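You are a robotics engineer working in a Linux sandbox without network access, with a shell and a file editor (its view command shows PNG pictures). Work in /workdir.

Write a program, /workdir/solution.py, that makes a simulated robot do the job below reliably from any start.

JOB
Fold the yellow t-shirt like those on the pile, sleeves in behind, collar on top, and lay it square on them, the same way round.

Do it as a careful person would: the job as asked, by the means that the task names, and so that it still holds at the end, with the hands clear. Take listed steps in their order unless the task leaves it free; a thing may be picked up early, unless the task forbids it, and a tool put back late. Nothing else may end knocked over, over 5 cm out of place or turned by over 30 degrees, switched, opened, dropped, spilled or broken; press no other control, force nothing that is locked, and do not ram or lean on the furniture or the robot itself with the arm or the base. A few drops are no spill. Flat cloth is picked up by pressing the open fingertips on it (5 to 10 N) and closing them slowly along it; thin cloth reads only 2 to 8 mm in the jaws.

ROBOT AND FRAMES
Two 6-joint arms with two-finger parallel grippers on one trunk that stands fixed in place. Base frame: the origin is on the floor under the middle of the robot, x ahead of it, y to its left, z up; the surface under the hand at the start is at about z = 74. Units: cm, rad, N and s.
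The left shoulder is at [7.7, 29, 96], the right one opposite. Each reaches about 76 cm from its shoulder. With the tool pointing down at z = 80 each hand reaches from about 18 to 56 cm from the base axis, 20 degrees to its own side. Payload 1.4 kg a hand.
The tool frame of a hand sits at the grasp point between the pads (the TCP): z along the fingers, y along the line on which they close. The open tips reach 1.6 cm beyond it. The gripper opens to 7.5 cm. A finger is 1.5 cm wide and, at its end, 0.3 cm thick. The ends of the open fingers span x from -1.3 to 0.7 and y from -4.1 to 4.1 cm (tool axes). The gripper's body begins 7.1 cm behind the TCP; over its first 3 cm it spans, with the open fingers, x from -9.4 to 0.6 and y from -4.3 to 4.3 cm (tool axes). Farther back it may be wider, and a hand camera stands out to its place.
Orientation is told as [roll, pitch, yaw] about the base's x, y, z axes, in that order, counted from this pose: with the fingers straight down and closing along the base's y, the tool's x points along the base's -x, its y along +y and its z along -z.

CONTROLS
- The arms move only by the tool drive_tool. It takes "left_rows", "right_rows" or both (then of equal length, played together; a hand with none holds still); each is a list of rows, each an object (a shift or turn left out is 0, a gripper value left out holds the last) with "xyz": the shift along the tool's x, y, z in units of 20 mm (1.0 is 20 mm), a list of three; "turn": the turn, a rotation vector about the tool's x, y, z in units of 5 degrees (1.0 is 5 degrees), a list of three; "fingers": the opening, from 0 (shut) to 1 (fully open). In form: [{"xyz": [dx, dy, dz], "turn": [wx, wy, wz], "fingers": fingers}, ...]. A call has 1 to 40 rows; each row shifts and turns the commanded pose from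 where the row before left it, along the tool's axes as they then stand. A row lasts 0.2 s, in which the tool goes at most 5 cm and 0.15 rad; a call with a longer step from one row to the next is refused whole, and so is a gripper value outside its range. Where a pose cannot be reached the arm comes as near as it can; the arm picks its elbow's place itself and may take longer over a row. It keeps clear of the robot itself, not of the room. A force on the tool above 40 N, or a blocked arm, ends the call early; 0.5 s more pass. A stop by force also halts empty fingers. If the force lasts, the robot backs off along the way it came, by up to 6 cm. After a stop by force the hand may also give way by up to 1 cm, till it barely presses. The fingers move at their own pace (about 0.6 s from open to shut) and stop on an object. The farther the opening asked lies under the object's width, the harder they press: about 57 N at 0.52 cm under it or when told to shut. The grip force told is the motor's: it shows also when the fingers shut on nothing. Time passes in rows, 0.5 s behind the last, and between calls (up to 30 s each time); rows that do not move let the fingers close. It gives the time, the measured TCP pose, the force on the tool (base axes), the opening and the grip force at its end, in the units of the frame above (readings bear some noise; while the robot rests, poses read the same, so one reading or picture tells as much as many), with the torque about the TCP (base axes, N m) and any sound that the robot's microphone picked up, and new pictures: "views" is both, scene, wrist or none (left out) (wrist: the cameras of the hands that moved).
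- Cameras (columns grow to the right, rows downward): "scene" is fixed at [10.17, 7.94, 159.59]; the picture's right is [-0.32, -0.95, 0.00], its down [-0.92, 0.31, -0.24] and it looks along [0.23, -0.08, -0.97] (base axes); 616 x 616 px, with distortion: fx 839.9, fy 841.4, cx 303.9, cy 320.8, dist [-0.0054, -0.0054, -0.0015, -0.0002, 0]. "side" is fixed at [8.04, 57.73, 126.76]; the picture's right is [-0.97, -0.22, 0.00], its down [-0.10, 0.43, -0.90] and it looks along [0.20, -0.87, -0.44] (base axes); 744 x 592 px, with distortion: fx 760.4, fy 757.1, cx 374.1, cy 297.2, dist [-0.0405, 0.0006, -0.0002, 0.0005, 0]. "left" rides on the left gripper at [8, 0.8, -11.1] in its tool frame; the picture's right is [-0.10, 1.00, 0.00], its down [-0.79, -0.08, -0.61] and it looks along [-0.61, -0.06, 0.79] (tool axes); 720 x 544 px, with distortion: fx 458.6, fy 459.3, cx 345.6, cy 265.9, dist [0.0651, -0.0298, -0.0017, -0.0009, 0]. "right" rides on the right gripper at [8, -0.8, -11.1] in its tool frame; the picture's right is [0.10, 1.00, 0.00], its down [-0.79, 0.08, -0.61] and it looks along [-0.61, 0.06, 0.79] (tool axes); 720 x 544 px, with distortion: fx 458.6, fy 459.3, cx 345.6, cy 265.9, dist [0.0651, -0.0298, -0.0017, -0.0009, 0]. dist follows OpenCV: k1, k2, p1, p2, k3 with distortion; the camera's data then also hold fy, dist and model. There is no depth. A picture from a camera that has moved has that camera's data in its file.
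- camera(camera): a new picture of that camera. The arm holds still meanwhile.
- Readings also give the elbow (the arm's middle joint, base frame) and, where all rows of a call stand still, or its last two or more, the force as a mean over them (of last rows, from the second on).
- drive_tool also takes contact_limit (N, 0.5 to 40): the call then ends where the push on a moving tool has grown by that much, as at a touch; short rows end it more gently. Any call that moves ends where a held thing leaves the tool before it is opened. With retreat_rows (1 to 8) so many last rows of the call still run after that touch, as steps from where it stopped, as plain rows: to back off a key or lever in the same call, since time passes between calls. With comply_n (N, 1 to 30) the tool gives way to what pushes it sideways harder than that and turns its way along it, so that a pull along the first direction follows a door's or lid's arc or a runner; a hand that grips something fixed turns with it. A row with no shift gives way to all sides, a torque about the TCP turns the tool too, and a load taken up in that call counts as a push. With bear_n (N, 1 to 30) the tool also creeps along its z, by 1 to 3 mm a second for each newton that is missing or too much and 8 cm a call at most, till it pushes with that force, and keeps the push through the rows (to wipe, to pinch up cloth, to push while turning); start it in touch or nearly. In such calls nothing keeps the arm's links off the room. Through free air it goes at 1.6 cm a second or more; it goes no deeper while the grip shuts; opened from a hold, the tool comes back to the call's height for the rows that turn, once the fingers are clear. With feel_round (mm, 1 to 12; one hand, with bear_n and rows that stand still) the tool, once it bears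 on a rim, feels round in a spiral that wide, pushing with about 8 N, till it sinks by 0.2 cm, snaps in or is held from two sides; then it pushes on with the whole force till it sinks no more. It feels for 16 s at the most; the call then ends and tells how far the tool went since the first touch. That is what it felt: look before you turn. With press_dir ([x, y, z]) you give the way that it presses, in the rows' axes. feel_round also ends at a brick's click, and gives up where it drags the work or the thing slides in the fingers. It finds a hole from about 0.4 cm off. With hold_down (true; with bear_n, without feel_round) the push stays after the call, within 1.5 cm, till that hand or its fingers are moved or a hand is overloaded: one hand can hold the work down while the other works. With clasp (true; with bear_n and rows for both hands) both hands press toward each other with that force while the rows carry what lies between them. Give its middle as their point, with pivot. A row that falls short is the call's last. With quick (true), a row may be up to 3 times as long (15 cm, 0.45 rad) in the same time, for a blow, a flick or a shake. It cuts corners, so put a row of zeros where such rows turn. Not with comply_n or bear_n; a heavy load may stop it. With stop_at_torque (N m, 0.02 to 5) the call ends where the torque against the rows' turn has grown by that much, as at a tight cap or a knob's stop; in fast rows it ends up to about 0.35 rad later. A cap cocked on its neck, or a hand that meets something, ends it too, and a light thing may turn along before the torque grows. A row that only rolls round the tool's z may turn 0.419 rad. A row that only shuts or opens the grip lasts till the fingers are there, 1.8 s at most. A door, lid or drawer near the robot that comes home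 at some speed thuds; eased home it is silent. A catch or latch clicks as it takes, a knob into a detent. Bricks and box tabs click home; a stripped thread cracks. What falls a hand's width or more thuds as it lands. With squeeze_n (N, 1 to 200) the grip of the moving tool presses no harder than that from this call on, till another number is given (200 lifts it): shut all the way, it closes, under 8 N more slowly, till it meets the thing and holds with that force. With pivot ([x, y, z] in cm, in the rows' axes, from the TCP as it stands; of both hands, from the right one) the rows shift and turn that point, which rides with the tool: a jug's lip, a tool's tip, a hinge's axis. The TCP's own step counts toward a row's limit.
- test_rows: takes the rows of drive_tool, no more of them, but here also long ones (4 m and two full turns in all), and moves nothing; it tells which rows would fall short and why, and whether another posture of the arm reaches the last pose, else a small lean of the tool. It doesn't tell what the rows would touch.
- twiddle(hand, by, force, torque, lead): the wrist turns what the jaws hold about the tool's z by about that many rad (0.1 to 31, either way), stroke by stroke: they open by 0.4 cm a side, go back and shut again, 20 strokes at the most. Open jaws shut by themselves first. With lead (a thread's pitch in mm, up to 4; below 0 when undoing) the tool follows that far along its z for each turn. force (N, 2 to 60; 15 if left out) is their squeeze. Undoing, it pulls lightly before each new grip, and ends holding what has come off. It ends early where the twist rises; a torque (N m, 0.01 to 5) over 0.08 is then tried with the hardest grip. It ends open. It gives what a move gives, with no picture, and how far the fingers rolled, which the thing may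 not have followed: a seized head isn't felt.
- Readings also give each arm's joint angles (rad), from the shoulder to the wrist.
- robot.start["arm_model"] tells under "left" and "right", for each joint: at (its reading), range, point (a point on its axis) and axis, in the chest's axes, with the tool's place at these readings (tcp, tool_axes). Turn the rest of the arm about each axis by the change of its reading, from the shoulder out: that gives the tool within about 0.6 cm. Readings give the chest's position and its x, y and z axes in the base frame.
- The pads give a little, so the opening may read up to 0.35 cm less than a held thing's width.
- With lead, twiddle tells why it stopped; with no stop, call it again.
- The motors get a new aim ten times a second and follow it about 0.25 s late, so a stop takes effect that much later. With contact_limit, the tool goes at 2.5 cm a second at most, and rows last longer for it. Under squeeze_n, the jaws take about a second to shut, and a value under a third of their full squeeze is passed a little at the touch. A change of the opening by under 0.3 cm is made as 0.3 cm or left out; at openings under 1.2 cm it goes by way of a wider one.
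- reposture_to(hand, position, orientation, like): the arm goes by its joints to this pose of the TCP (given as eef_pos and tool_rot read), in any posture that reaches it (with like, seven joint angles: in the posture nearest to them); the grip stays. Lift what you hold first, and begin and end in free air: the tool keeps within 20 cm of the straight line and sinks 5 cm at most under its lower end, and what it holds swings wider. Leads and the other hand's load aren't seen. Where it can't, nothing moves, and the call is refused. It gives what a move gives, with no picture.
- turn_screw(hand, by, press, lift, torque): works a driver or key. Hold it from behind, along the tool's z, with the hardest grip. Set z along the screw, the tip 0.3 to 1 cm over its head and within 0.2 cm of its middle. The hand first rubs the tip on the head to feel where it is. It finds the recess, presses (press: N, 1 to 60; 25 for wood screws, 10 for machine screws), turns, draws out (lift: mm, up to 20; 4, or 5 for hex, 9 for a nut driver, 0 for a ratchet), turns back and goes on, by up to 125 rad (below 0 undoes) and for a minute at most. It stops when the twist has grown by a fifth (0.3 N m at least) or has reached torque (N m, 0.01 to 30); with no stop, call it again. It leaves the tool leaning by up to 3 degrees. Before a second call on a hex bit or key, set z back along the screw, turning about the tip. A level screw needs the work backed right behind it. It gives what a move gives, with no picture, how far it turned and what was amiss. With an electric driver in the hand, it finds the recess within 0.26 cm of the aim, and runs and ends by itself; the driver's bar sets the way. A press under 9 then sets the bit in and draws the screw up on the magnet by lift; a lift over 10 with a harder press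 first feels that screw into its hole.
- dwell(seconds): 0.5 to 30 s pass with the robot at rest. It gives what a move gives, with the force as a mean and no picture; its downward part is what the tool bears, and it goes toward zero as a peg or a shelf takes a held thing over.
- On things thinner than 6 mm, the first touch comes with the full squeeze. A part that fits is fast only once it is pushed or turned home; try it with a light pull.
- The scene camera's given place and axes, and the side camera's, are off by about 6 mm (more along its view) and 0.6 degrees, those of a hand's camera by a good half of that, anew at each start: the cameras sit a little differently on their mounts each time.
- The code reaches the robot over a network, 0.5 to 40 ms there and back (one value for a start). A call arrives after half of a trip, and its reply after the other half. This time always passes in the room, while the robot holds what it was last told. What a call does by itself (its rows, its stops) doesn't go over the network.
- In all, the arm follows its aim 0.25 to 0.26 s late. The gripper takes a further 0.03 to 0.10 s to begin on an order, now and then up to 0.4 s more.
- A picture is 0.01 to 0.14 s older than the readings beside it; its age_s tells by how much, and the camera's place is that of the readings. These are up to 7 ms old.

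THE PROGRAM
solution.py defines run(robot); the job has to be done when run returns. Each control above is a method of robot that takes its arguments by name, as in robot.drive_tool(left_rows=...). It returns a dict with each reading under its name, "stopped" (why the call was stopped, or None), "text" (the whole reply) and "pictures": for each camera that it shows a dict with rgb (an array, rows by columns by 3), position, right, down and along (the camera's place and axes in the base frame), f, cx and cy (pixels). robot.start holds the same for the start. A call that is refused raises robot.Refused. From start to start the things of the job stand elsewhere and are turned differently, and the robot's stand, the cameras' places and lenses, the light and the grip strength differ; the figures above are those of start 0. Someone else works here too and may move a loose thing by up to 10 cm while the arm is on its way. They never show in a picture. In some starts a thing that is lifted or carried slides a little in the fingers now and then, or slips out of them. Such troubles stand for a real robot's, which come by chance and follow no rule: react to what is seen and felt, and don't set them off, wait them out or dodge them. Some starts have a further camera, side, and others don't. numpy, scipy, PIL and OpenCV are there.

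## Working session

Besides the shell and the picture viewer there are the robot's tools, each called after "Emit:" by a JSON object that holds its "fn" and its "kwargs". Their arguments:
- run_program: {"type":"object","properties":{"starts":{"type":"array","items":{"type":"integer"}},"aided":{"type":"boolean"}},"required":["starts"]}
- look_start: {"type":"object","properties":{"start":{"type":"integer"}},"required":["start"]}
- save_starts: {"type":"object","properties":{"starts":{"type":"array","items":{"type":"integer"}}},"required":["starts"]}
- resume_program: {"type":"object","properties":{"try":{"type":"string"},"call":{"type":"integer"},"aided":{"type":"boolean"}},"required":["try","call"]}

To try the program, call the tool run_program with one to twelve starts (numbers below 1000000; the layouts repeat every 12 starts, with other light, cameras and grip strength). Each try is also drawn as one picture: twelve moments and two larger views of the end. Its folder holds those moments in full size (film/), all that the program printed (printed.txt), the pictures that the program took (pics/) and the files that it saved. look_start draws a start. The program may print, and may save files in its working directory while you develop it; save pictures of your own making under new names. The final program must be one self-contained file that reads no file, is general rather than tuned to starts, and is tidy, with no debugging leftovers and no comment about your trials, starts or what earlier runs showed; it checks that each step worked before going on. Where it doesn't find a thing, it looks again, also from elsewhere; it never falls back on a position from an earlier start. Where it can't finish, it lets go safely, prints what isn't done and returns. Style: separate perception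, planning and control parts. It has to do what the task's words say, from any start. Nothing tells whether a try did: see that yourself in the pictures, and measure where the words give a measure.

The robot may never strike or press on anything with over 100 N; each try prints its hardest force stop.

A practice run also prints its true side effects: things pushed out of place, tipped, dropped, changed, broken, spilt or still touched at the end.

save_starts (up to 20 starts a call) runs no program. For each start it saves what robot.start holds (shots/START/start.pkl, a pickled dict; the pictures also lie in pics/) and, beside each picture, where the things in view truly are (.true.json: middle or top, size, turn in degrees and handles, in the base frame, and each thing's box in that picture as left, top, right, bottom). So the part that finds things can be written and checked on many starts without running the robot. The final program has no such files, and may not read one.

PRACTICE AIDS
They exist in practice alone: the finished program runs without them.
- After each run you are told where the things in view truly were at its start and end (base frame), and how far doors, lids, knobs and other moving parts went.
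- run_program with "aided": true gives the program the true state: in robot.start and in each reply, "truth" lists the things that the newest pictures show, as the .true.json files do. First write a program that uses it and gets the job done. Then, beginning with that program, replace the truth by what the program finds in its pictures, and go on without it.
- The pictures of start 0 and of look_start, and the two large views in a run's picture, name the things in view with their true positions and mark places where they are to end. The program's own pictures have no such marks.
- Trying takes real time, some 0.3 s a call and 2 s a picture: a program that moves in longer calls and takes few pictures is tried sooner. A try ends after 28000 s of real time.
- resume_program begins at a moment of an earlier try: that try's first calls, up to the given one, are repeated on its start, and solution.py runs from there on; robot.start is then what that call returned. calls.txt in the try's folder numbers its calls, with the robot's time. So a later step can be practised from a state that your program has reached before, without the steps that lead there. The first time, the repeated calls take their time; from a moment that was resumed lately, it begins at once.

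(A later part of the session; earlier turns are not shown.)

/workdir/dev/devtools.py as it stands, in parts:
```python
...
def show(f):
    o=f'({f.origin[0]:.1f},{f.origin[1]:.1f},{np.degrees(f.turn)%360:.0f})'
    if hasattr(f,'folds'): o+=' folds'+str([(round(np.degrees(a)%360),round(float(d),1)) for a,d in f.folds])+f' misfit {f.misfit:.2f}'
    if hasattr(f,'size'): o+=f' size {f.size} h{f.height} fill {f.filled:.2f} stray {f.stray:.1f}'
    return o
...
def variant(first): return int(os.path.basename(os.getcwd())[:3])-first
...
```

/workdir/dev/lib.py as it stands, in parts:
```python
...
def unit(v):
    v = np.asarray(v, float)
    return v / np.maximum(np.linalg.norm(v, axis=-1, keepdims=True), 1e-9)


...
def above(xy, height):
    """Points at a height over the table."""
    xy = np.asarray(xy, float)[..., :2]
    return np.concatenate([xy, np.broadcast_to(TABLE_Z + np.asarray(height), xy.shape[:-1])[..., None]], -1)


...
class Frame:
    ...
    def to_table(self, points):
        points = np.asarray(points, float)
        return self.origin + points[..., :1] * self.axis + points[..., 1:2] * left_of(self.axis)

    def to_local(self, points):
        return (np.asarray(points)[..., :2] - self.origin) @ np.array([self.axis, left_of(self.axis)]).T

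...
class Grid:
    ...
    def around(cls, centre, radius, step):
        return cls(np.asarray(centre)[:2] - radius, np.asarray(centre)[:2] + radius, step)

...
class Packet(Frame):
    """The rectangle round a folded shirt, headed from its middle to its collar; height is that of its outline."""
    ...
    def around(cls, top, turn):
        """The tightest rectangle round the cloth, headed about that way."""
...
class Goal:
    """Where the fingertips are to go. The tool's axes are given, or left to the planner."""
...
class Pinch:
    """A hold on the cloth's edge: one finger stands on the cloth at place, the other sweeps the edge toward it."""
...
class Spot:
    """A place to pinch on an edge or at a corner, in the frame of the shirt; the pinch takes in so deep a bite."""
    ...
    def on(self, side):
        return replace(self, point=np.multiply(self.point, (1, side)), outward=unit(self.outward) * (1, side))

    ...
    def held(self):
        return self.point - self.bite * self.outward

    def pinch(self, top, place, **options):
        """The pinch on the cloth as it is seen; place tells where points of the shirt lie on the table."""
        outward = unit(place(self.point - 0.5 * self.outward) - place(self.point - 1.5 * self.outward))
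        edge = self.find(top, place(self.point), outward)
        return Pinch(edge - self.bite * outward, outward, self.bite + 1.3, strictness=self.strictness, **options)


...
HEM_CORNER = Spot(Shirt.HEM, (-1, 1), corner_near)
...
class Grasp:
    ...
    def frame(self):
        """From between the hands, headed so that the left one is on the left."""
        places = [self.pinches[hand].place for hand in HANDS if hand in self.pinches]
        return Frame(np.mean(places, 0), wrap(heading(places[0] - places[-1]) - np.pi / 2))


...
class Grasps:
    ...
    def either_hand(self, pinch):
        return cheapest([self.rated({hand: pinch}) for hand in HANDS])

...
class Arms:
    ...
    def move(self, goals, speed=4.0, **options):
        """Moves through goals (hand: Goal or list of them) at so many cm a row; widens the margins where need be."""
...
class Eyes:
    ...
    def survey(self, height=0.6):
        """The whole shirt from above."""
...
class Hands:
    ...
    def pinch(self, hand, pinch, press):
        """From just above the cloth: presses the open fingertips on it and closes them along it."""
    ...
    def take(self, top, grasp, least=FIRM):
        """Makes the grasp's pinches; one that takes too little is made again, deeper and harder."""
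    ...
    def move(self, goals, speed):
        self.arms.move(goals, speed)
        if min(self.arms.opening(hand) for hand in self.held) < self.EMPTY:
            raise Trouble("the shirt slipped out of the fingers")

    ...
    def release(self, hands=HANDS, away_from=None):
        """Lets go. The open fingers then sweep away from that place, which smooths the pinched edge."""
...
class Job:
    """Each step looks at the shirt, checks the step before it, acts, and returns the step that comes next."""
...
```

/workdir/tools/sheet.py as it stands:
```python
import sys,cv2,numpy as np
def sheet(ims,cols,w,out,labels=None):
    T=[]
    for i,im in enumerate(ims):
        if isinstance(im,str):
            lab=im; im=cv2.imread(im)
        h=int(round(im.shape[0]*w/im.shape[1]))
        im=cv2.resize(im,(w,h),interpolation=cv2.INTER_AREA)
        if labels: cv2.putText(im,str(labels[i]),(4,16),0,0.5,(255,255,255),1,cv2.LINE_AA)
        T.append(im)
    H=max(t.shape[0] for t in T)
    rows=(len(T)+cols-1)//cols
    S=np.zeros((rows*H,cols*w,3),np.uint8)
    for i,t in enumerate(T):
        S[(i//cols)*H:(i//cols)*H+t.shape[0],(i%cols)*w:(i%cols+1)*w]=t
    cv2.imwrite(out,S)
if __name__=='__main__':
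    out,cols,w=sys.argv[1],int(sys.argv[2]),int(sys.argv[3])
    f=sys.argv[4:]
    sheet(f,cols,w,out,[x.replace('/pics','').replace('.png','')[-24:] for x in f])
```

```bash
cd /workdir && cat dev/devtools.py tools/build.py tools/brief.py tools/tops.py tools/pick.py tools/sub.py; echo ------; cat exp/p2.py; echo -----; cat exp/p3.py
```

```text
import json,glob,time,os,pickle,numpy as np,cv2
from scipy.spatial.transform import Rotation as _R
np.set_printoptions(precision=1,suppress=True,linewidth=250,legacy='1.25')
_log=None; _t=[time.time()]; T0=time.time(); N=[0]
def log(*a):
    global _log
    if not os.getcwd().startswith('/workdir/runs'): return print(*a)
    if _log is None: _log=open('log.txt','a')
    print(*a,file=_log,flush=True)
def truth(arms,name='yellow'):
    for t in arms.reading.get('truth',[]):
        if name in t['name']: return t
def tlog(arms):
    y=truth(arms)
    if y: log('  T',y['own_corners'],y['neck'],y['lies_open'],y['top_z']); return np.array(y['own_corners']),np.array(y['neck'])
def trace(arms,reply,hands):
    H=('left','right')
    with open('cmd.jsonl','a') as f: f.write(json.dumps({'t':arms.reading['time_s'],'p':{h:arms.read_pose(h)[0].tolist() for h in H},'sent':{h:[arms.sent[h][0].tolist(),arms.sent[h][1].tolist()] for h in H}})+'\n')
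    o=f"t={reply['time_s']} ({time.time()-_t[0]:.0f}s)"; _t[0]=time.time()
    for h in hands:
        p,R=arms.pose(h); c,C=arms.told[h]
        o+=f" {h[0]}:{p} e{p-c} {np.degrees(np.linalg.norm(_R.from_matrix(R@C.T).as_rotvec())):.1f}d F{arms.force(h).round(0)} w{arms.opening(h)}"
    ex={k[:150]:str(v)[:100] for k,v in reply.items() if k not in arms.robot.start and k not in('pictures','truth','text') and not any(w in k for w in('allow','mean','stop'))}
    log(o.replace('  ',' '),(reply['stopped'] or '')[:80].replace('the force on the tool changed by as much as was asked','touch'),ex or '')
def dump(arms,top):
    N[0]+=1; tlog(arms)
    cl=top.cloth
    if not cl.any(): return
    c=np.argwhere(cl); lo=np.maximum(c.min(0)-60,0); hi=c.max(0)+60; sl=(slice(lo[0],hi[0]),slice(lo[1],hi[1]))
    pickle.dump(dict(low=top.grid.place(lo),step=top.grid.step,height=top.height,classes=top.classes[sl],pattern=top.pattern[sl].astype(np.float16),colours=top.colours[sl],truth=arms.reading.get('truth'),t=arms.reading['time_s']),open(f'top{N[0]:02d}.pkl','wb'))
    log('  SURVEY',N[0],'area',round(top.grid.area(cl)),'t',arms.reading['time_s'],'cpu',round(time.process_time()),'real',round(time.time()-T0))
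def mark(points):
    f=f'top{N[0]:02d}.pkl'
    if os.path.exists(f): d=pickle.load(open(f,'rb')); d['marks']=points; pickle.dump(d,open(f,'wb'))
def save_state(**k): pickle.dump(k,open('state.pkl','wb'))
def resume(arms):
    H=('left','right'); found=None
    if arms.reading['time_s']>0:
        best=9
        for f in sorted(glob.glob(f'/workdir/runs/*_start{start_no()}/cmd.jsonl')):
            for l in open(f):
                e=json.loads(l)
                if 'sent' in e and abs(e['t']-arms.reading['time_s'])<20:
                    d=max(np.abs(np.array(e['p'][h])-arms.read_pose(h)[0]).max() for h in H)+0.01*abs(e['t']-arms.reading['time_s'])
                    if d<=best: best=d; arms.sent={h:(np.array(e['sent'][h][0]),np.array(e['sent'][h][1])) for h in H}; found=f
        log('match',round(best,2))
        log('resumed',found)
        st=pickle.load(open(os.path.dirname(found)+'/state.pkl','rb')); pickle.dump(st,open('state.pkl','wb'))
        if len(st['errors']['left'])==12: st['errors']=pickle.load(open(f'/workdir/dev/err{start_no()}.pkl','rb'))
        arms.calibration.adopt(st['errors']); arms.recalibrate()
        return st
def start_of(robot):
    return robot.start if 'arm_model' in robot.start else pickle.load(open(f'/workdir/shots/{start_no() if start_no()<60 else 0}/start.pkl','rb'))
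def start_no(): return int(os.getcwd().split('start')[-1].split('_')[0])
def overlay(view,pts,name,marks=()):
    im=view.rgb[...,::-1].copy()
    for p in view.project(pts):
        if abs(p).max()<2000: cv2.circle(im,tuple(int(x) for x in p),1,(255,0,255),-1)
    for m in marks: cv2.drawMarker(im,tuple(int(x) for x in view.project(np.asarray(m))),(255,255,0),cv2.MARKER_CROSS,14,1)
    cv2.imwrite(name,im)
def show(f):
    o=f'({f.origin[0]:.1f},{f.origin[1]:.1f},{np.degrees(f.turn)%360:.0f})'
    if hasattr(f,'folds'): o+=' folds'+str([(round(np.degrees(a)%360),round(float(d),1)) for a,d in f.folds])+f' misfit {f.misfit:.2f}'
    if hasattr(f,'size'): o+=f' size {f.size} h{f.height} fill {f.filled:.2f} stray {f.stray:.1f}'
    return o
def _pack(x): return (type(x).__name__,dict(x.__dict__)) if hasattr(x,'origin') else x
def _unpack(x,G): return G[x[0]](**x[1]) if isinstance(x,tuple) else x
KEYS=('lane','tip_lays','hangs','flaps','expected'); CFG={'stop':(),'max_t':1e9,'steps':99}
def calls():
    return CFG.get('calls',0)
def checkpoint(job,step):
    t=job.arms.reading['time_s']; log('STEP',step.__name__,'t',t,'call',calls())
    st=dict(step=step.__name__,errors=job.arms.calibration.errors,seen=job.room.seen,pile=_pack(job.room.pile),sent=job.arms.sent,t=t,call=calls(),
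            p={h:job.arms.read_pose(h)[0] for h in('left','right')},**{k:_pack(getattr(job,k)) for k in KEYS})
    pickle.dump(st,open(f'state{calls():04d}.pkl','wb')); CFG['steps']-=1
    return step.__name__ in CFG['stop'] or t>CFG['max_t'] or CFG['steps']<0
def restore(job):
    A=job.arms; t=A.reading['time_s']
    class Counting:
        def __init__(s,r): s.r=r
        def __getattr__(s,k):
            f=getattr(s.r,k)
            if not callable(f) or k=='Refused': return f
            def g(**kw): CFG['calls']=calls()+1; return f(**kw)
            return g
    A.robot=Counting(A.robot)
    if t==0: return None
    best=(9,)
    for f in sorted(glob.glob(f'/workdir/runs/*_start{start_no()}/state0*.pkl')):
        s=pickle.load(open(f,'rb')); d=max(np.abs(s['p'][h]-A.read_pose(h)[0]).max() for h in s['p'])+0.01*abs(s['t']-t)
        if d<best[0]-1e-6: best=(d,f,s)
    d,f,s=best; log('resumed',f,round(d,2)); G=type(job).__init__.__globals__; CFG['calls']=s['call']
    A.sent=s['sent']; A.calibration.adopt(s['errors']); A.recalibrate(); job.room.seen=s['seen']; job.room.pile=_unpack(s['pile'],G); job.room.update()
    for k in KEYS:
        if k in s: setattr(job,k,_unpack(s[k],G))
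    return getattr(job,s['step'])
def variant(first): return int(os.path.basename(os.getcwd())[:3])-first
def start_of(robot):
    if 'arm_model' in robot.start:
        if os.getcwd().startswith('/workdir/runs'): pickle.dump({k:v for k,v in robot.start.items() if k in('arm_model','chest position')},open(f'/workdir/dev/models/{start_no()}.pkl','wb'))
        return robot.start
    return pickle.load(open(f'/workdir/dev/models/{start_no()}.pkl','rb'))
"""build.py dev [exp.py | python text] | lib | final"""
import sys,glob,re,os
src=''.join(open(f).read() for f in sorted(glob.glob('/workdir/src/*.py')))
if sys.argv[1]=='final':
    src=''.join(l for l in src.splitlines(True) if not l.rstrip().endswith('# DEV'))
    open('/workdir/solution.py','w').write(src)
else:
    src="import sys; sys.path.insert(0,'/workdir/dev')\nfrom devtools import *\n"+src
    open('/workdir/dev/lib.py','w').write(src)
    src+='''
_run=run
def run(robot):
    import traceback
    try: _run(robot)
    except Exception: log(traceback.format_exc()[-900:]); print('EXC')
    log('END cpu',round(time.process_time()),'real',round(time.time()-T0))
'''
    for a in sys.argv[2:]: src+='\n'+(open(a).read() if os.path.exists(a) else a)+'\n'
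    if sys.argv[1]=='dev': open('/workdir/solution.py','w').write(src)
"""brief.py run [starts]: one line per start"""
import sys,glob,re
dirs=sorted(glob.glob(f'/workdir/runs/{sys.argv[1]}_start*'),key=lambda d:int(d.split('start')[-1]))
if len(sys.argv)>2: dirs=[d for d in dirs if d.split('start')[-1] in sys.argv[2:]]
for d in dirs:
    o=d.split('/')[-1][4:].replace('start','')+': '; t=0
    for l in open(d+'/log.txt'):
        l=l.strip()
        if l.startswith('STEP'): t=l.split()[3]; c=l.split()[5]
        if l.startswith('LAY '):
            k={'one':'A','ends':'B','side':'C','hem':'H','shoulders':'S'}[l.split()[1]]
            o+=k.lower() if l.endswith('7.0') else k
            if k=='S': o+=f'@{c}'
        if l.startswith('weak'): o+='~'
        if l.startswith('FLAT'): o+=f"[{re.search(r'misfit (.{4})',l)[1]}@{c}]"
        if l.startswith('FLAP'): o+='f'
        if l.startswith('HALVE'): o+=f' half@{c}'
        if l.startswith('PACKET'): o+=f' P@{c}'
        if l.startswith('FINAL'): o+=' '+re.sub(r'FINAL \S+','FIN',l)
        if l.startswith('TROUBLE'): o+=' !'+l[8:48]+'! '
        if 'leant' in l: o+=' LEANT '
        if l.startswith('Traceback') or 'Error' in l: o+=' EXC '+l[:80]
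        if l.startswith('END '): o+=f' |t{t} '+l[4:]
    print(o)
"""tops.py run [starts] : sheet of surveys, one row per start"""
import sys,glob,pickle,cv2,numpy as np,re,os
sys.path.insert(0,'/workdir/tools'); from sheet import sheet
def render(f,size=62,marks=True,res=0.15):
    d=pickle.load(open(f,'rb')); im=d['colours']; st=d['step']; n=int(size/st)
    c=np.argwhere(d['classes']==3); ctr=(c.min(0)+c.max(0))//2 if len(c) else np.array(im.shape[:2])//2
    P=np.pad(im,((n,n),(n,n),(0,0))); lo=ctr-n//2; o=P[lo[0]+n:lo[0]+2*n,lo[1]+n:lo[1]+2*n][::-1,::-1,::-1].copy(); low=d['low']+lo*st
    o=np.clip(o*(150/max(np.percentile(o[...,2],90),60)),0,255).astype(np.uint8)
    px=lambda p:(int(n-1-(p[1]-low[1])/st),int(n-1-(p[0]-low[0])/st))
    for v in range(-60,100,10):
        cv2.putText(o,str(v),(px([0,v])[0]-8,n-3),0,0.35,(255,255,255)); cv2.putText(o,str(v),(0,px([v,0])[1]+3),0,0.35,(255,255,255))
    y=[t for t in (d['truth'] or []) if 'yellow' in t['name']]; lab=''
    if y and marks:
        for p,col in zip(y[0]['own_corners']+[y[0]['neck']],[(0,0,255)]*2+[(255,0,0)]*2+[(255,255,255)]): cv2.circle(o,px(p),4,col,1 if p[2]<74.35 else 2)
        lab=str(y[0]['lies_open'])
    for p in d.get('marks',[]): cv2.drawMarker(o,px(p),(255,0,255),cv2.MARKER_CROSS,10,2)
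    return o,lab
if __name__=='__main__':
    run=sys.argv[1]; w=int(os.environ.get('W',250)); size=float(os.environ.get('S',56)); sel=os.environ.get('K')
    dirs=sorted(glob.glob(f'/workdir/runs/{run}_start*'),key=lambda d:int(d.split('start')[-1]))
    if len(sys.argv)>2: dirs=[d for d in dirs if d.split('start')[-1] in sys.argv[2:]]
    rows=[eval(f"sorted(glob.glob(d+'/top*.pkl'))[{sel or ':'}]") for d in dirs]; m=max(map(len,rows)); T=[];L=[]
    cols=int(os.environ.get('C',0))
    for d,r in zip(dirs,rows):
        for k in range(len(r) if cols else m):
            if k<len(r): o,lab=render(r[k],size); T.append(o); L.append(d.split('start')[-1]+':'+r[k][-6:-4]+' '+lab)
            else: T.append(np.zeros((9,9,3),np.uint8)); L.append('')
    sheet(T,cols or m,w,'/workdir/v/a.jpg',L)
"""pick.py cols width size run_start:no ..."""
import sys,glob; sys.path.insert(0,'/workdir/tools')
from tops import *
T=[];L=[]
for a in sys.argv[4:]:
    r,k=a.split(':'); r=r if '_' in r else r+'_start*'; r=r.replace('_','_start') if 'start' not in r else r
    o,lab=render(glob.glob(f'/workdir/runs/{r}/top{int(k):02d}.pkl')[0],float(sys.argv[3])); T.append(o); L.append(a+' '+lab)
sheet(T,int(sys.argv[1]),int(sys.argv[2]),'/workdir/v/a.jpg',L)
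def sub(p,*pairs):
    s=open(p).read()
    for a,b in pairs:
        assert a in s,(p,a)
        s=s.replace(a,b)
    open(p,'w').write(s)
------
# (u, bite, line, extra, lean) for side +1, -1
V=[((-16.5,1.8,7.7,3.0,0.6),(-16.5,1.8,7.7,1.0,0.6)),
   ((-12.0,1.8,7.7,3.0,0.6),(-8.0,1.8,8.0,3.0,0.6)),
   ((-16.5,1.5,7.7,5.0,0.0),(-14.0,1.8,7.7,3.0,0.0))][variant(53)%3]
def flap(job,top,body,spot,line,extra,lean):
    grasp=job.grasps.either_hand(spot.pinch(top,body.to_table)); (hand,pinch),=grasp.pinches.items()
    job.hands.take(top,grasp); yaw=job.hands.held[hand]+grasp.frame.turn
    u,v0=body.to_local(pinch.place); side=np.sign(v0); v0=abs(v0); r=v0-line; v1=2*line-v0+1.3; H=r+extra; vp=max(v0-H+0.5,v1+0.5)
    pts=np.array([(u,side*v,z) for v,z in ((v0-0.35*(v0-vp),0.55*H),(vp,H),(v1+0.25*(vp-v1),0.65*H),(v1,2.0))])
    job.hands.move({hand:[Goal(t,yaw=yaw,lean=lean*pinch.outward+1e-3) for t in above(body.to_table(pts),pts[:,2])]},2.0)
    log('  lean',np.degrees(yaw_and_lean(job.arms.told[hand][1])[1]))
    job.hands.release(away_from=pinch.place)
def fold_side(job,top=None):
    body=job.expected
    for side,(u,bite,line,extra,lean) in zip((1,-1),V):
        flap(job,top,body,Spot((u,14.1),(0,1),edge_at,bite,6.0).on(side),line,extra,lean); top=job.eyes.survey()
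    for side in (1,-1):
        cloth=body.to_local(top.points); c=cloth[cloth[:,0]>-2]
        flap(job,top,body,replace(SLEEVE.on(side),point=c[(side*c[:,1]).argmax()]),8.0,-1.0,0.6); top=job.eyes.survey()
    log('  STRIP',show(Packet.around(top,body.turn)))
Job.fold_side=fold_side
-----
# hold u bias, du, line, extra
V=[(0,3,8.3,-1),(0,5.5,8.3,-1),(-0.9,3,8.3,-1),(0,3,8.3,3),(-0.9,5,8.3,2),(-2,3,8.3,3)][variant(56)%6]
def flap(job,top,body,pinch,line,extra,du,lean=0.6):
    grasp=job.grasps.either_hand(pinch); (hand,pinch),=grasp.pinches.items()
    job.hands.take(top,grasp); yaw=job.hands.held[hand]+grasp.frame.turn
    u,v0=body.to_local(pinch.place); side=np.sign(v0); v0=abs(v0); r=v0-line; v1=2*line-v0+1.3; H=r+extra; vp=max(v0-H+0.5,v1+0.5)
    pts=np.array([(u+du*k,side*v,z) for k,v,z in ((0.2,v0-0.35*(v0-vp),0.55*H),(0.6,vp,H),(0.9,v1+0.25*(vp-v1),0.6*H),(1,v1,2.0))])
    job.hands.move({hand:[Goal(t,yaw=yaw,lean=lean*pinch.outward+1e-3) for t in above(body.to_table(pts),pts[:,2])]},2.0)
    log('  from',u,v0)
    job.hands.release(away_from=pinch.place)
def fold_side(job,top=None):
    body=job.expected; bias,du,line,extra=V
    for side in (1,-1):
        c=body.to_local(top.outline); c=c[(c[:,0]>-2)&(side*c[:,1]>16.5)]; n=unit([bias,side]); tip=c[(c@n).argmax()]
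        if bias: tip=c[np.abs(c@n-(c@n).max())<0.6].mean(0)
        o=unit([bias*0.4,side]); out=body.to_table(o)-body.origin
        flap(job,top,body,Pinch(body.to_table(tip)-2.2*out,out,3.5,strictness=6),line,extra,du)
    top=job.eyes.survey()
    log('  STRIP',show(Packet.around(top,body.turn)))
Job.fold_side=fold_side
```

```bash
cd /workdir && python3 tools/pick.py 4 330 56 052_5:9 056:1 057:1 058:1 059:1 060:1 061:1 054:4 2>&1 | tail -3; ls runs/052_start5/top* runs/056*/top* runs/054*/top*; python3 tools/brief.py 052
```

```text
runs/052_start5/top01.pkl
runs/052_start5/top02.pkl
runs/052_start5/top03.pkl
runs/052_start5/top04.pkl
runs/052_start5/top05.pkl
runs/052_start5/top06.pkl
runs/052_start5/top07.pkl
runs/052_start5/top08.pkl
runs/052_start5/top09.pkl
runs/052_start5/top10.pkl
runs/052_start5/top11.pkl
runs/052_start5/top12.pkl
runs/052_start5/top13.pkl
runs/052_start5/top14.pkl
runs/052_start5/top15.pkl
runs/052_start5/top16.pkl
runs/052_start5/top17.pkl
runs/052_start5/top18.pkl
runs/052_start5/top19.pkl
runs/052_start5/top20.pkl
runs/054_start5/top01.pkl
runs/054_start5/top02.pkl
runs/054_start5/top03.pkl
runs/054_start5/top04.pkl
runs/054_start5/top05.pkl
runs/056_start5/top01.pkl
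runs/056_start5/top02.pkl
0: AAAABAAAABAAAAABS@364 |t623.4 cpu 51 real 1749
1: AAB~CHS@230[0.80@262]S@273[0.34@305]fff half@379 P@404 !the shirt is not folded neatly! AA |t647.2 cpu 62 real 1471
2: AABC~~C~~S@212[2.04@235]S@242[1.86@267]CCACs@381h |t632.4 cpu 59 real 1696
3: AABS@139[0.42@167]HS@192[2.11@212]AAAABCHHS@385~ |t628.4 cpu 60 real 1587
4: AAAABS@201[0.21@232]f~fff !the sides are not folded in neatly! S@335[2.33@362]C~S@397 |t629.7 cpu 57 real 1368
5: AAAABCS@189[0.30@230]ffff half@286 P@303~~ !a move ended early: stopped in row 18 (l! AABS@395 |t643.4 cpu 54 real 1756
6: AABS@137 !the shirt slipped out of the fingers! S@176[0.54@198]ffff !the sides are not folded in neatly! AAABS@330~[0.89@373]S@376[0.99@396]S@399[0.31@420]f |t647.2 cpu 55 real 1581
7: AAAC !no safe way for the arms! CAAAABAAAABA |t621.7 cpu 60 real 1643
8: AAAABAAB !a move ended early: stopped in row 9 (le! AACS@276~[1.74@303]HS@328[1.84@353]S@356[1.97@375]CA |t651.2 cpu 61 real 1756
9: AAABC~ !no safe way for the arms! s@196hC !no safe way for the arms! AAB~C |t627.5 cpu 60 real 1440
10: AAAs@126s@153s@193s@233s@272s@312AAB |t637.7 cpu 65 real 1333
11: AABCHHH~H~CAABCA |t635.8 cpu 58 real 1646
```

View /workdir/v/a.jpg

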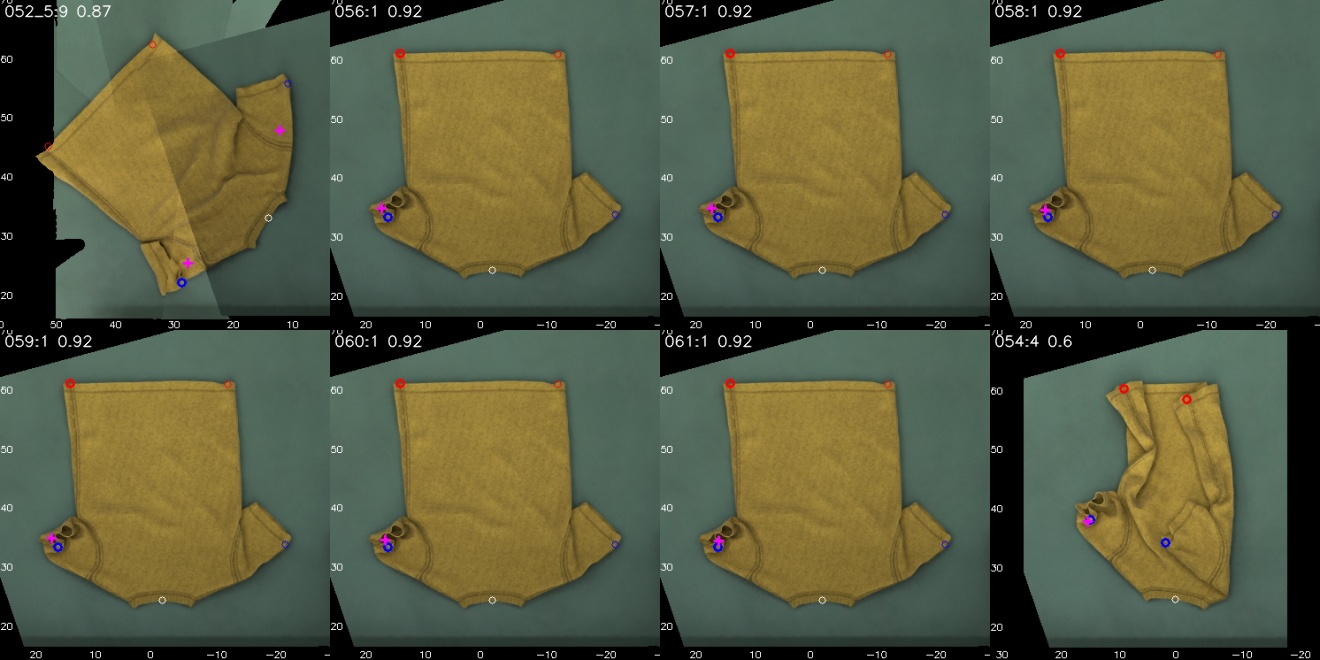

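```bash
cd /workdir && python3 tools/pick.py 4 330 50 056:2 057:2 058:2 059:2 060:2 061:2 054:5 052_1:14 2>&1 | tail -3; ls runs/052_start1/top*|tail -1; cat runs/058_start5/log.txt | cut -c1-220
```

```text
runs/052_start1/top18.pkl
resumed /workdir/runs/053_start5/state0230.pkl 0.0
STEP check_flat t 344.1 call 230
t=347.9 (5s) l:[28.6 44. 99.9] e[ 0.6 -0. -0.1] 2.0d F[-2. -1. -1.] w7.48 r:[ 28.2 -43.9 100. ] e[0.2 0.1 0. ] 1.2d F[-2. 0. -1.] w7.45  
  T [[61.1, 14.3, 74.6], [61.0, -12.4, 74.2], [33.9, -22.2, 74.1], [33.4, 16.4, 75.0]] [24.4, -1.4, 74.2] 0.92 77.5
  SURVEY 1 area 1134 t 347.9 cpu 2 real 6
  FLAT (42.3,-0.2,182) folds[] misfit 0.31 [57. 26.] None
  pinch {'right': (array([ 37.4, -18.1]), 0.0, array([0., 0.]))} 0.0
t=351.9 (3s) r:[ 37.3 -20.1 78.7] e[-0.6 -0.4 -0.1] 2.0d F[-2. -0. 0.] w3.44  
t=352.7 (0s) r:[ 37.5 -20.  78.7] e[-0.4 -0.2 -0.1] 1.3d F[-2. -0. 1.] w3.44  
  close right [-0.3 -0.3] 0.52
t=353.9 (1s) r:[ 38.3 -19.5 76.5] e[-0.4 -0.3 -0.1] 1.3d F[-2. -2. 1.] w3.44  
t=358.1 (6s) r:[ 37.8 -18.3 73.9] e[-0.3 -0.7 -0. ] 1.8d F[ 0. -2. 6.] w0.21  
  HELD [0.21] 0.0
t=361.7 (8s) r:[33.7 -0.7 75.5] e[ 0.  0. -0.5] 0.4d F[-2. -4. 1.] w0.21  
  from 5.5863446915408925 17.706295114769578
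t=362.7 (2s) r:[33.7 -0.7 75.6] e[-0.1 0. -0.4] 0.4d F[ 1. -1. 0.] w2.51  
t=364.9 (4s) r:[32.8 2.8 81.3] e[-0.1 0.1 -0.7] 1.0d F[ 1. 1. -1.] w2.51  
  pinch {'left': (array([34.7, 16.9]), 0.0, array([0., 0.]))} 0.0
t=369.2 (2s) r:[ 28.2 -43.9 100.4] e[0.2 0.1 0.4] 1.2d F[-2. 1. -1.] w7.48  
t=372.6 (2s) l:[35.2 18.6 78.9] e[0. 0.1 0.1] 0.9d F[-2. 1. 0.] w3.47  
t=373.3 (0s) l:[35.5 18.5 78.9] e[ 0.2 -0.  0.1] 0.3d F[-3. 1. 0.] w3.47  
  close left [-0.1  0.1] 0.52
t=374.8 (2s) l:[35.4 18.4 76.5] e[ 0.3 -0.  0.1] 0.2d F[ 0. -0. 2.] w3.47  
t=378.7 (9s) l:[35.2 17.2 74.2] e[0.6 0.4 0. ] 1.4d F[-1. 3. 8.] w0.21  
  HELD [0.21] 0.0
t=382.1 (8s) l:[33.1 -0.5 75.5] e[ 0.5 -0.3 -0.3] 2.0d F[-2. 4. 0.] w0.21  
  from 6.975176923969236 17.326244437129205
t=383.4 (3s) l:[33.1 -0.4 75.6] e[ 0.5 -0.3 -0.3] 2.0d F[1. 0. 1.] w2.51  
t=385.6 (5s) l:[32.2 -3.3 81.8] e[ 0.1 0.3 -0.5] 1.3d F[ 2. -4. -0.] w2.51  
t=389.7 (2s) l:[27.7 43.7 99.7] e[-0.3 -0.3 -0.3] 0.6d F[-0. 1. -0.] w7.48  
  T [[60.6, 1.5, 74.8], [59.6, -10.0, 75.3], [29.2, -2.9, 75.4], [30.9, -2.0, 75.3]] [24.2, -4.4, 74.2] 0.54 78.2
  SURVEY 2 area 661 t 389.7 cpu 4 real 63
  STRIP (42.6,-2.6,185) size [38.2 18.9] h0.6 fill 0.91 stray 0.6
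END cpu 4 real 63
```

View /workdir/v/a.jpg

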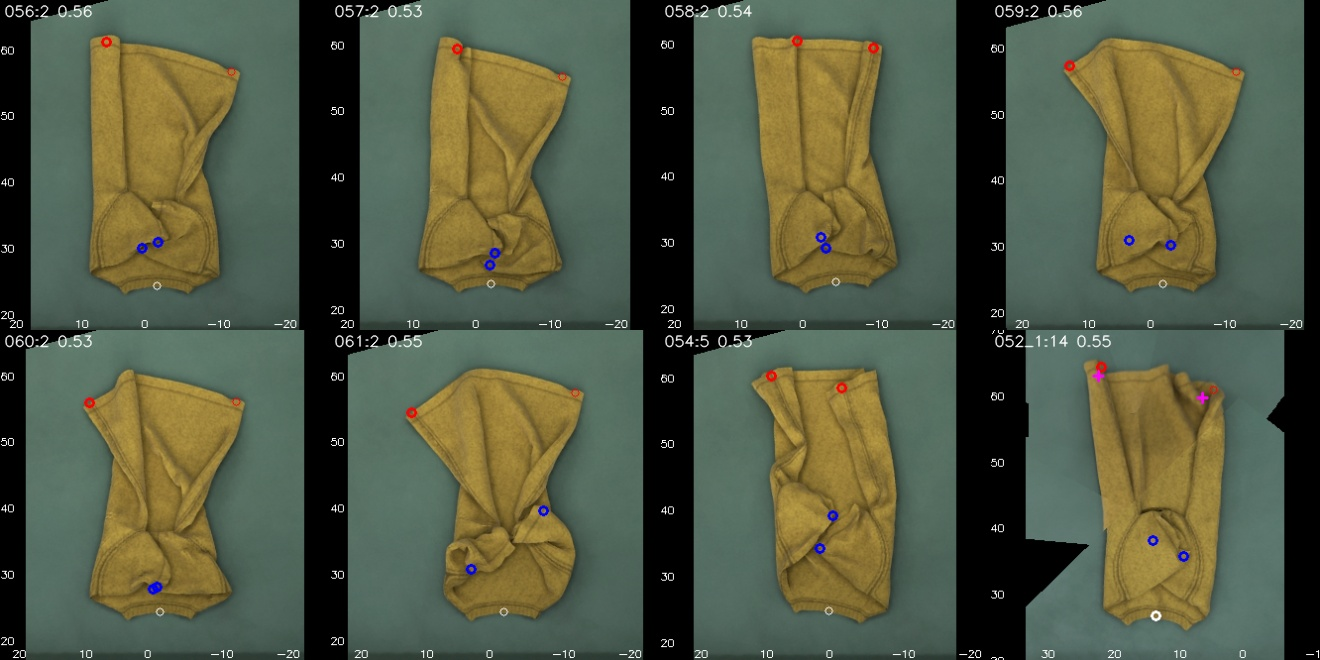

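```bash
cd /workdir && cat dev/maps.py; echo ----; cat dev/t3.py; echo ---; grep -h PILE runs/052_start*/log.txt | head -20; for s in 0 1 2 3 4 5 6 7 8 9 10 11; do echo -n "$s "; grep -m1 PILE runs/052_start$s/log.txt; done; ls exp src_old
```

```text
import sys,glob,pickle; sys.path.insert(0,'/workdir/dev'); sys.path.insert(0,'/workdir/tools')
from lib import *
import devtools
def make(n):
    S=pickle.load(open(f'/workdir/dev/models/{n}.pkl','rb')); s=pickle.load(open(sorted(glob.glob(f'/workdir/runs/051_start{n}/state0*.pkl'))[1],'rb'))
    models={h:ArmModel(S,h) for h in HANDS}; room=Room(); room.seen=s['seen']; room.pile=devtools._unpack(s['pile'],globals()); room.update()
    Calibration(models).adopt(s['errors']); return MotionPlanner(models,room)
def canvas(room,k=3):
    im=np.dstack([np.clip((room.heights-74)*12,0,200),(room.margin>0)*120,(room.margin>0)*60]).astype(np.uint8)[10:105,25:160][::-1,::-1]
    im=cv2.resize(im,None,fx=k,fy=k,interpolation=0); px=lambda p:(int((69.5-p[1])*k),int((94.5-p[0])*k))
    def poly(P,c,closed=True): cv2.polylines(im,[np.array([px(p) for p in P])],closed,c,1)
    poly(room.pile.corners(),(0,0,255)); poly([room.pile.origin,room.pile.to_table((9,0))],(0,0,255))
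    for s in (1,-1): poly(np.array([7.7,29*s])+62*direction(np.linspace(-1.6,1.6,30)),(128,128,128),False)
    poly([(24,-60),(24,60)],(128,128,128)); return im,poly
if __name__=='__main__':
    from sheet import sheet
    sheet([canvas(make(n).room)[0] for n in range(12)],4,405,'/workdir/v/a.jpg',[str(n) for n in range(12)])
----
from maps import *
from sheet import sheet
T=[]
for n in range(12):
    P=make(n); S=Sites(P); im,poly=canvas(P.room); o=f'{n}: '
    for h,col in zip([Hang.all()[i] for i in (0,3,6)],[(255,255,255),(0,255,255),(255,0,255)]):
        lay=h.lay(); lane,c=S.lane(lay,HANDS,h.width); o+=f'{h.name} {show(lane)} {c:.1f} | '
        if h.name=='shoulders' or col==(255,0,255): poly(lane.to_table(lay.cover),col)
    lane,c=S.lane(BY_BOTH_ENDS,HANDS,45); o+=f'B {show(lane)} {c:.1f}'
    for h in HANDS: lane,c=S.lane(BY_ONE_TIP,[h],0); o+=f' A{h[0]} {show(lane)} {c:.1f}'
    print(o); T.append(im)
sheet(T,4,405,'/workdir/v/a.jpg',[str(n) for n in range(12)])
---
  PILE (37.5,-35.7,343) size [18.7 16.9] h5.0 fill 0.94 stray 0.3
  PILE (33.4,-22.2,357) size [18.7 17. ] h5.0 fill 0.94 stray 0.1
  PILE (33.3,-22.5,359) size [18.6 17. ] h5.0 fill 0.94 stray 0.3
  PILE (51.3,-7.9,30) size [18.1 16.5] h5.0 fill 0.94 stray 0.2
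  PILE (58.6,-9.0,63) size [18.4 17.1] h5.0 fill 0.94 stray 0.2
  PILE (30.8,-24.9,4) size [18.3 17. ] h5.5 fill 0.94 stray 0.1
  PILE (39.8,-32.1,330) size [18.8 17. ] h5.0 fill 0.95 stray 0.2
  PILE (36.1,-36.7,5) size [19.  17.2] h5.0 fill 0.94 stray 0.2
  PILE (29.3,-39.5,2) size [18.9 17.6] h5.0 fill 0.94 stray 0.2
  PILE (29.3,-39.6,2) size [18.9 17.7] h5.0 fill 0.94 stray 0.3
  PILE (49.6,-23.7,340) size [18.6 16.8] h5.0 fill 0.94 stray 0.2
  PILE (32.6,-26.0,0) size [18.7 16.9] h5.0 fill 0.95 stray 0.1
  PILE (47.0,-26.3,355) size [18.5 16.8] h5.0 fill 0.94 stray 0.2
  PILE (43.1,-26.1,2) size [18.5 16.9] h5.0 fill 0.94 stray 0.2
0   PILE (37.5,-35.7,343) size [18.7 16.9] h5.0 fill 0.94 stray 0.3
1   PILE (33.4,-22.2,357) size [18.7 17. ] h5.0 fill 0.94 stray 0.1
2   PILE (30.8,-24.9,4) size [18.3 17. ] h5.5 fill 0.94 stray 0.1
3   PILE (39.8,-32.1,330) size [18.8 17. ] h5.0 fill 0.95 stray 0.2
4   PILE (36.1,-36.7,5) size [19.  17.2] h5.0 fill 0.94 stray 0.2
5   PILE (29.3,-39.5,2) size [18.9 17.6] h5.0 fill 0.94 stray 0.2
6   PILE (49.6,-23.7,340) size [18.6 16.8] h5.0 fill 0.94 stray 0.2
7   PILE (32.6,-26.0,0) size [18.7 16.9] h5.0 fill 0.95 stray 0.1
8   PILE (47.0,-26.3,355) size [18.5 16.8] h5.0 fill 0.94 stray 0.2
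9   PILE (43.1,-26.1,2) size [18.5 16.9] h5.0 fill 0.94 stray 0.2
10   PILE (51.3,-7.9,30) size [18.1 16.5] h5.0 fill 0.94 stray 0.2
11   PILE (58.6,-9.0,63) size [18.4 17.1] h5.0 fill 0.94 stray 0.2
exp:
calib.py
common.py
e1.py
e10.py
e11.py
e12.py
e13.py
e14.py
e15.py
e16.py
e2.py
e3.py
e4.py
e5.py
e6.py
e7.py
e8.py
e9.py
p1.py
p2.py
p3.py

src_old:
a_geometry.py
b_cameras.py
c1_scene.py
c2_shirt.py
c3_pile.py
d_motion.py
e_tasks.py
f_control.py
g_skills.py
h_job.py
```

```bash
cd /workdir && python3 tools/build.py lib && cd dev && time python3 t3.py
```

```text
0: shoulders (28.5,1.5,0) 3.6 | side (25.5,-1.5,0) 7.4 | side (25.5,3.0,0) 7.2 | B (25.5,6.0,0) 0.5 Al (25.5,-12.0,50) 0.5 Ar (25.5,22.5,300) 0.5
1: shoulders (28.5,12.0,0) 4.5 | side (34.5,33.0,300) 14.2 | side (25.5,7.5,0) 8.3 | B (25.5,16.5,0) 0.6 Al (27.0,33.0,300) 0.6 Ar (25.5,31.5,300) 0.6
2: shoulders (28.5,9.0,0) 4.3 | side (34.5,33.0,300) 14.2 | side (25.5,6.0,0) 7.7 | B (25.5,13.5,0) 0.5 Al (25.5,33.0,300) 0.6 Ar (25.5,22.5,310) 0.6
3: shoulders (28.5,4.5,0) 3.9 | side (25.5,0.0,0) 8.4 | side (25.5,3.0,0) 7.2 | B (27.0,12.0,0) 0.6 Al (33.0,-10.5,60) 0.6 Ar (31.5,21.0,300) 0.6
4: shoulders (28.5,0.0,0) 3.5 | side (25.5,-1.5,0) 7.4 | side (25.5,3.0,0) 7.2 | B (30.0,4.5,350) 0.9 Al (33.0,-10.5,60) 0.6 Ar (31.5,19.5,300) 0.6
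5: shoulders (28.5,0.0,0) 3.5 | side (25.5,-1.5,0) 7.4 | side (25.5,3.0,0) 7.2 | B (25.5,0.0,0) 0.4 Al (30.0,-19.5,60) 0.5 Ar (27.0,21.0,300) 0.5
6: shoulders (33.0,9.0,350) 5.3 | side (36.0,34.5,300) 17.3 | side (27.0,9.0,0) 9.5 | B (31.5,18.0,0) 1.1 Al (39.0,-3.0,70) 0.7 Ar (36.0,33.0,290) 0.9
7: shoulders (28.5,9.0,0) 4.2 | side (24.0,4.5,0) 12.9 | side (25.5,4.5,0) 7.5 | B (25.5,13.5,0) 0.5 Al (25.5,33.0,300) 0.6 Ar (25.5,28.5,300) 0.5
8: shoulders (28.5,6.0,0) 3.9 | side (36.0,34.5,300) 14.3 | side (25.5,4.5,0) 7.5 | B (27.0,12.0,0) 0.6 Al (33.0,-6.0,60) 0.6 Ar (31.5,27.0,300) 0.6
9: shoulders (31.5,6.0,10) 5.3 | side (36.0,34.5,300) 18.7 | side (28.5,6.0,0) 8.9 | B (31.5,13.5,0) 1.1 Al (40.5,-7.5,70) 0.7 Ar (37.5,28.5,290) 0.8
10: shoulders (34.5,22.5,350) 11.6 | side (37.5,37.5,300) 42.3 | side (31.5,30.0,340) 24.6 | B (34.5,34.5,350) 7.5 Al (42.0,9.0,80) 1.0 Ar (40.5,36.0,310) 14.9
11: shoulders (28.5,19.5,0) 5.7 | side (33.0,37.5,300) 18.7 | side (24.0,18.0,0) 12.3 | B (25.5,31.5,0) 1.5 Al (25.5,40.5,300) 0.6 Ar (25.5,33.0,290) 0.7
real	0m10.730s
user	0m10.161s
sys	0m0.650s
```

View /workdir/v/a.jpg

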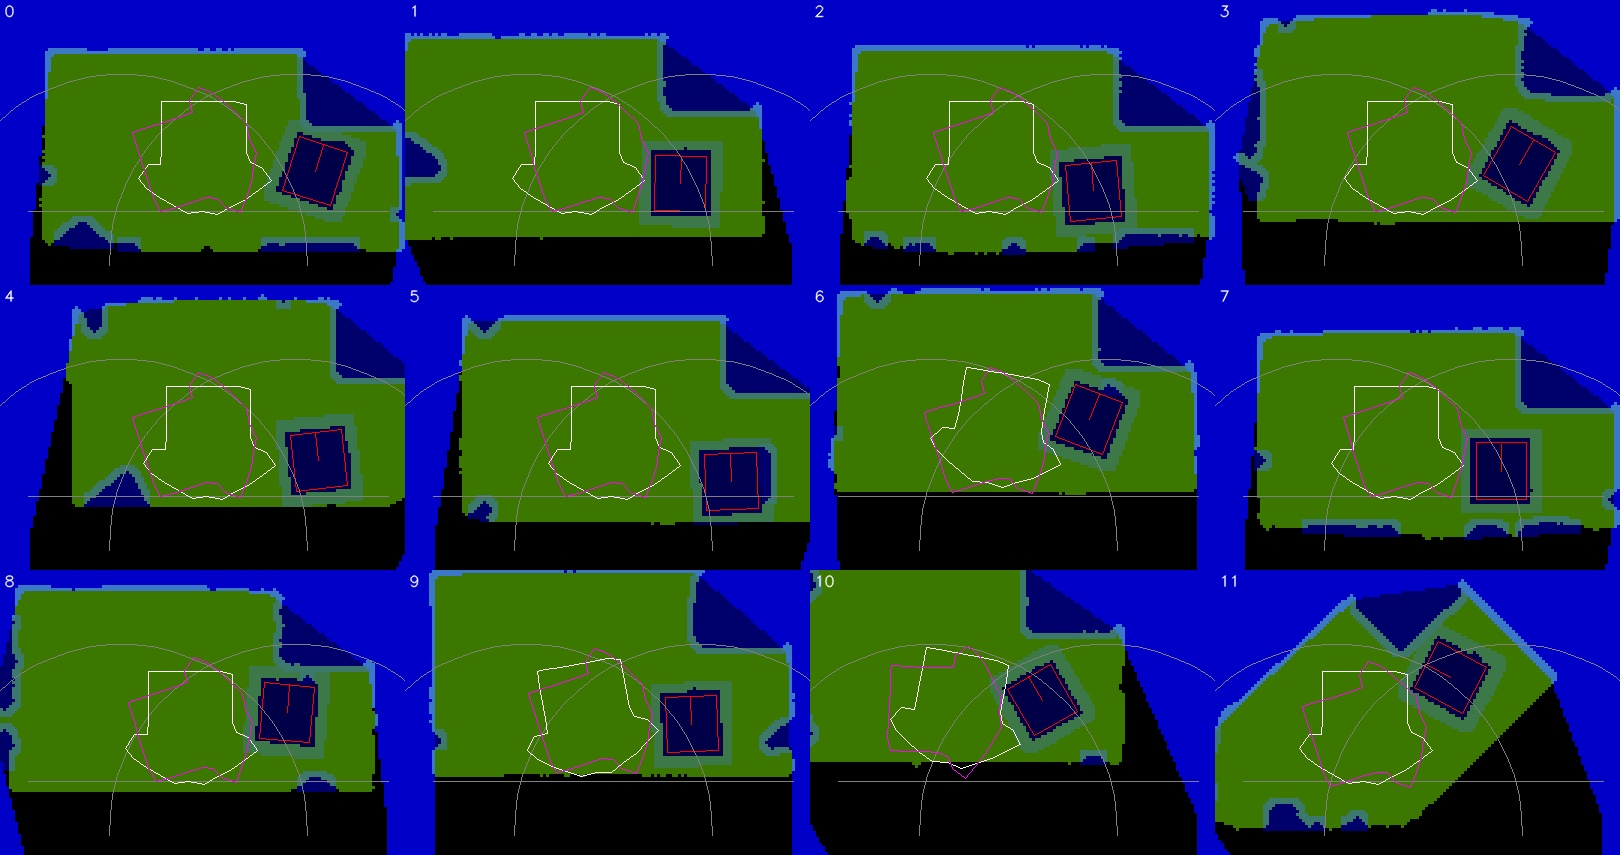

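```bash
cd /workdir && python3 tools/pick.py 4 330 50 053:2 053:3 053:4 053:5 054:2 054:3 054:4 054:5 055:2 055:3 055:4 055:5 2>&1 | tail -3; ls runs/054_start5/ runs/054_start5/film runs/054_start5/pics | head -70
```

```text
runs/054_start5/:
calls.txt
cmd.jsonl
film
film.png
log.txt
pics
printed.txt
solution.py
state0230.pkl
top01.pkl
top02.pkl
top03.pkl
top04.pkl
top05.pkl

runs/054_start5/film:
00_342s.png
01_348s.png
02_369s.png
03_369s.png
04_369s.png
05_389s.png
06_389s.png
07_411s.png
08_411s.png
09_411s.png
10_431s.png
11_431s.png

runs/054_start5/pics:
269_scene.json
269_scene.png
273_right.json
273_right.png
284_scene.json
284_scene.png
288_left.json
288_left.png
299_scene.json
299_scene.png
303_right.json
303_right.png
314_scene.json
314_scene.png
318_left.json
318_left.png
328_scene.json
328_scene.png
```

View /workdir/v/a.jpg

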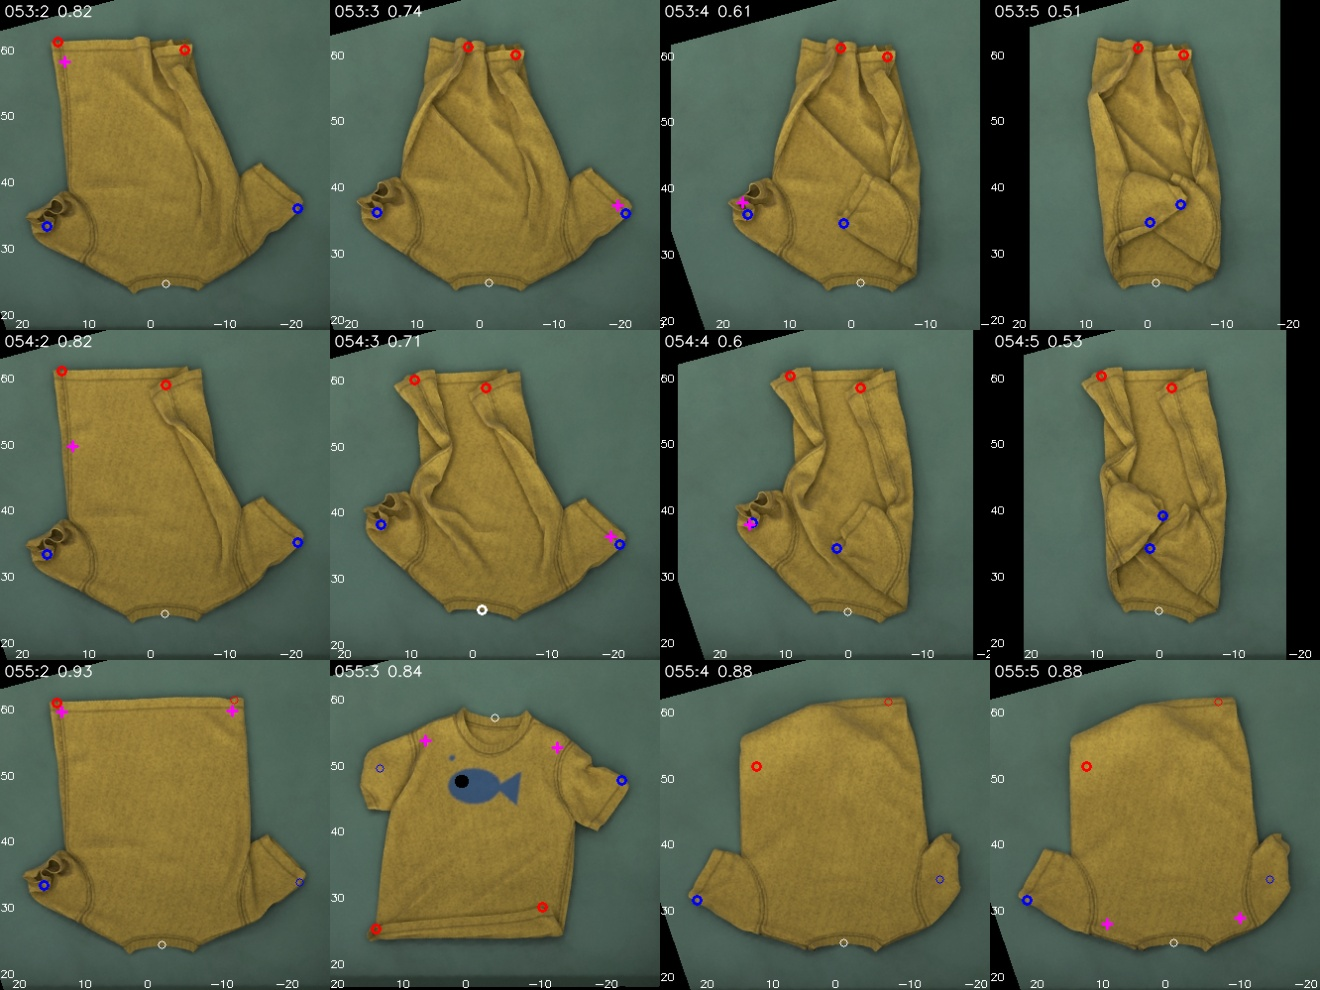

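```bash
cd /workdir && cat > exp/p4.py <<'EOF'
# hem op: (u or 'c', line, du, extra) ; sleeve op: (du,line,extra)
V=[((('c',7.5,3.0,1.0),('c',7.0,4.5,2.0)),(0,8.3,-1)),
   (((-14,7.7,3.0,1.0),(-14,7.2,3.0,3.0)),(1.5,8.3,-1)),
   (((-12,7.7,2.0,3.0),(-12,7.7,2.0,0.5)),(1.5,8.3,-2.5)),
   (((-16.5,7.2,4.5,1.0),(-16.5,7.2,3.0,-0.5)),(0,8.3,-2.5))][variant(62)%4]
def flap(job,top,body,pinch,line,du,extra,lean=0.6):
    grasp=job.grasps.either_hand(pinch); (hand,pinch),=grasp.pinches.items()
    job.hands.take(top,grasp); yaw=job.hands.held[hand]+grasp.frame.turn
    u,v0=body.to_local(pinch.place); side=np.sign(v0); v0=abs(v0); r=v0-line; v1=2*line-v0+1.3; H=r+extra; vp=max(v0-H+0.5,v1+0.5)
    pts=np.array([(u+du*k,side*v,z) for k,v,z in ((0.2,v0-0.35*(v0-vp),0.55*H),(0.6,vp,H),(0.9,v1+0.25*(vp-v1),0.6*H+0.5),(1,v1,2.0))])
    out=unit(body.to_table((u,side*v0))-body.to_table(pts[-1]))
    job.hands.move({hand:[Goal(t,yaw=yaw,lean=lean*out) for t in above(body.to_table(pts),pts[:,2])]},2.0)
    log('  from',u,v0)
    job.hands.release(away_from=pinch.place)
def fold_side(job,top=None):
    body=job.expected
    for side,(u,line,du,extra) in zip((1,-1),V[0]):
        spot=HEM_CORNER if u=='c' else Spot((u,14.1),(0,1),edge_at,2.0,6.0)
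        flap(job,top,body,spot.on(side).pinch(top,body.to_table),line,du,extra)
    top=job.eyes.survey(); du,line,extra=V[1]
    for side in (1,-1):
        c=body.to_local(top.outline); c=c[(c[:,0]>-2)]; tip=c[(side*c[:,1]).argmax()]; out=body.to_table((0,side))-body.origin
        flap(job,top,body,Pinch(body.to_table(tip)-2.2*out,out,3.5,strictness=6),line,du,extra)
    top=job.eyes.survey()
    log('  STRIP',show(Packet.around(top,body.turn)))
Job.fold_side=fold_side
EOF
python3 tools/build.py dev "CFG['steps']=1" exp/p4.py
```

```text
(no output)
```

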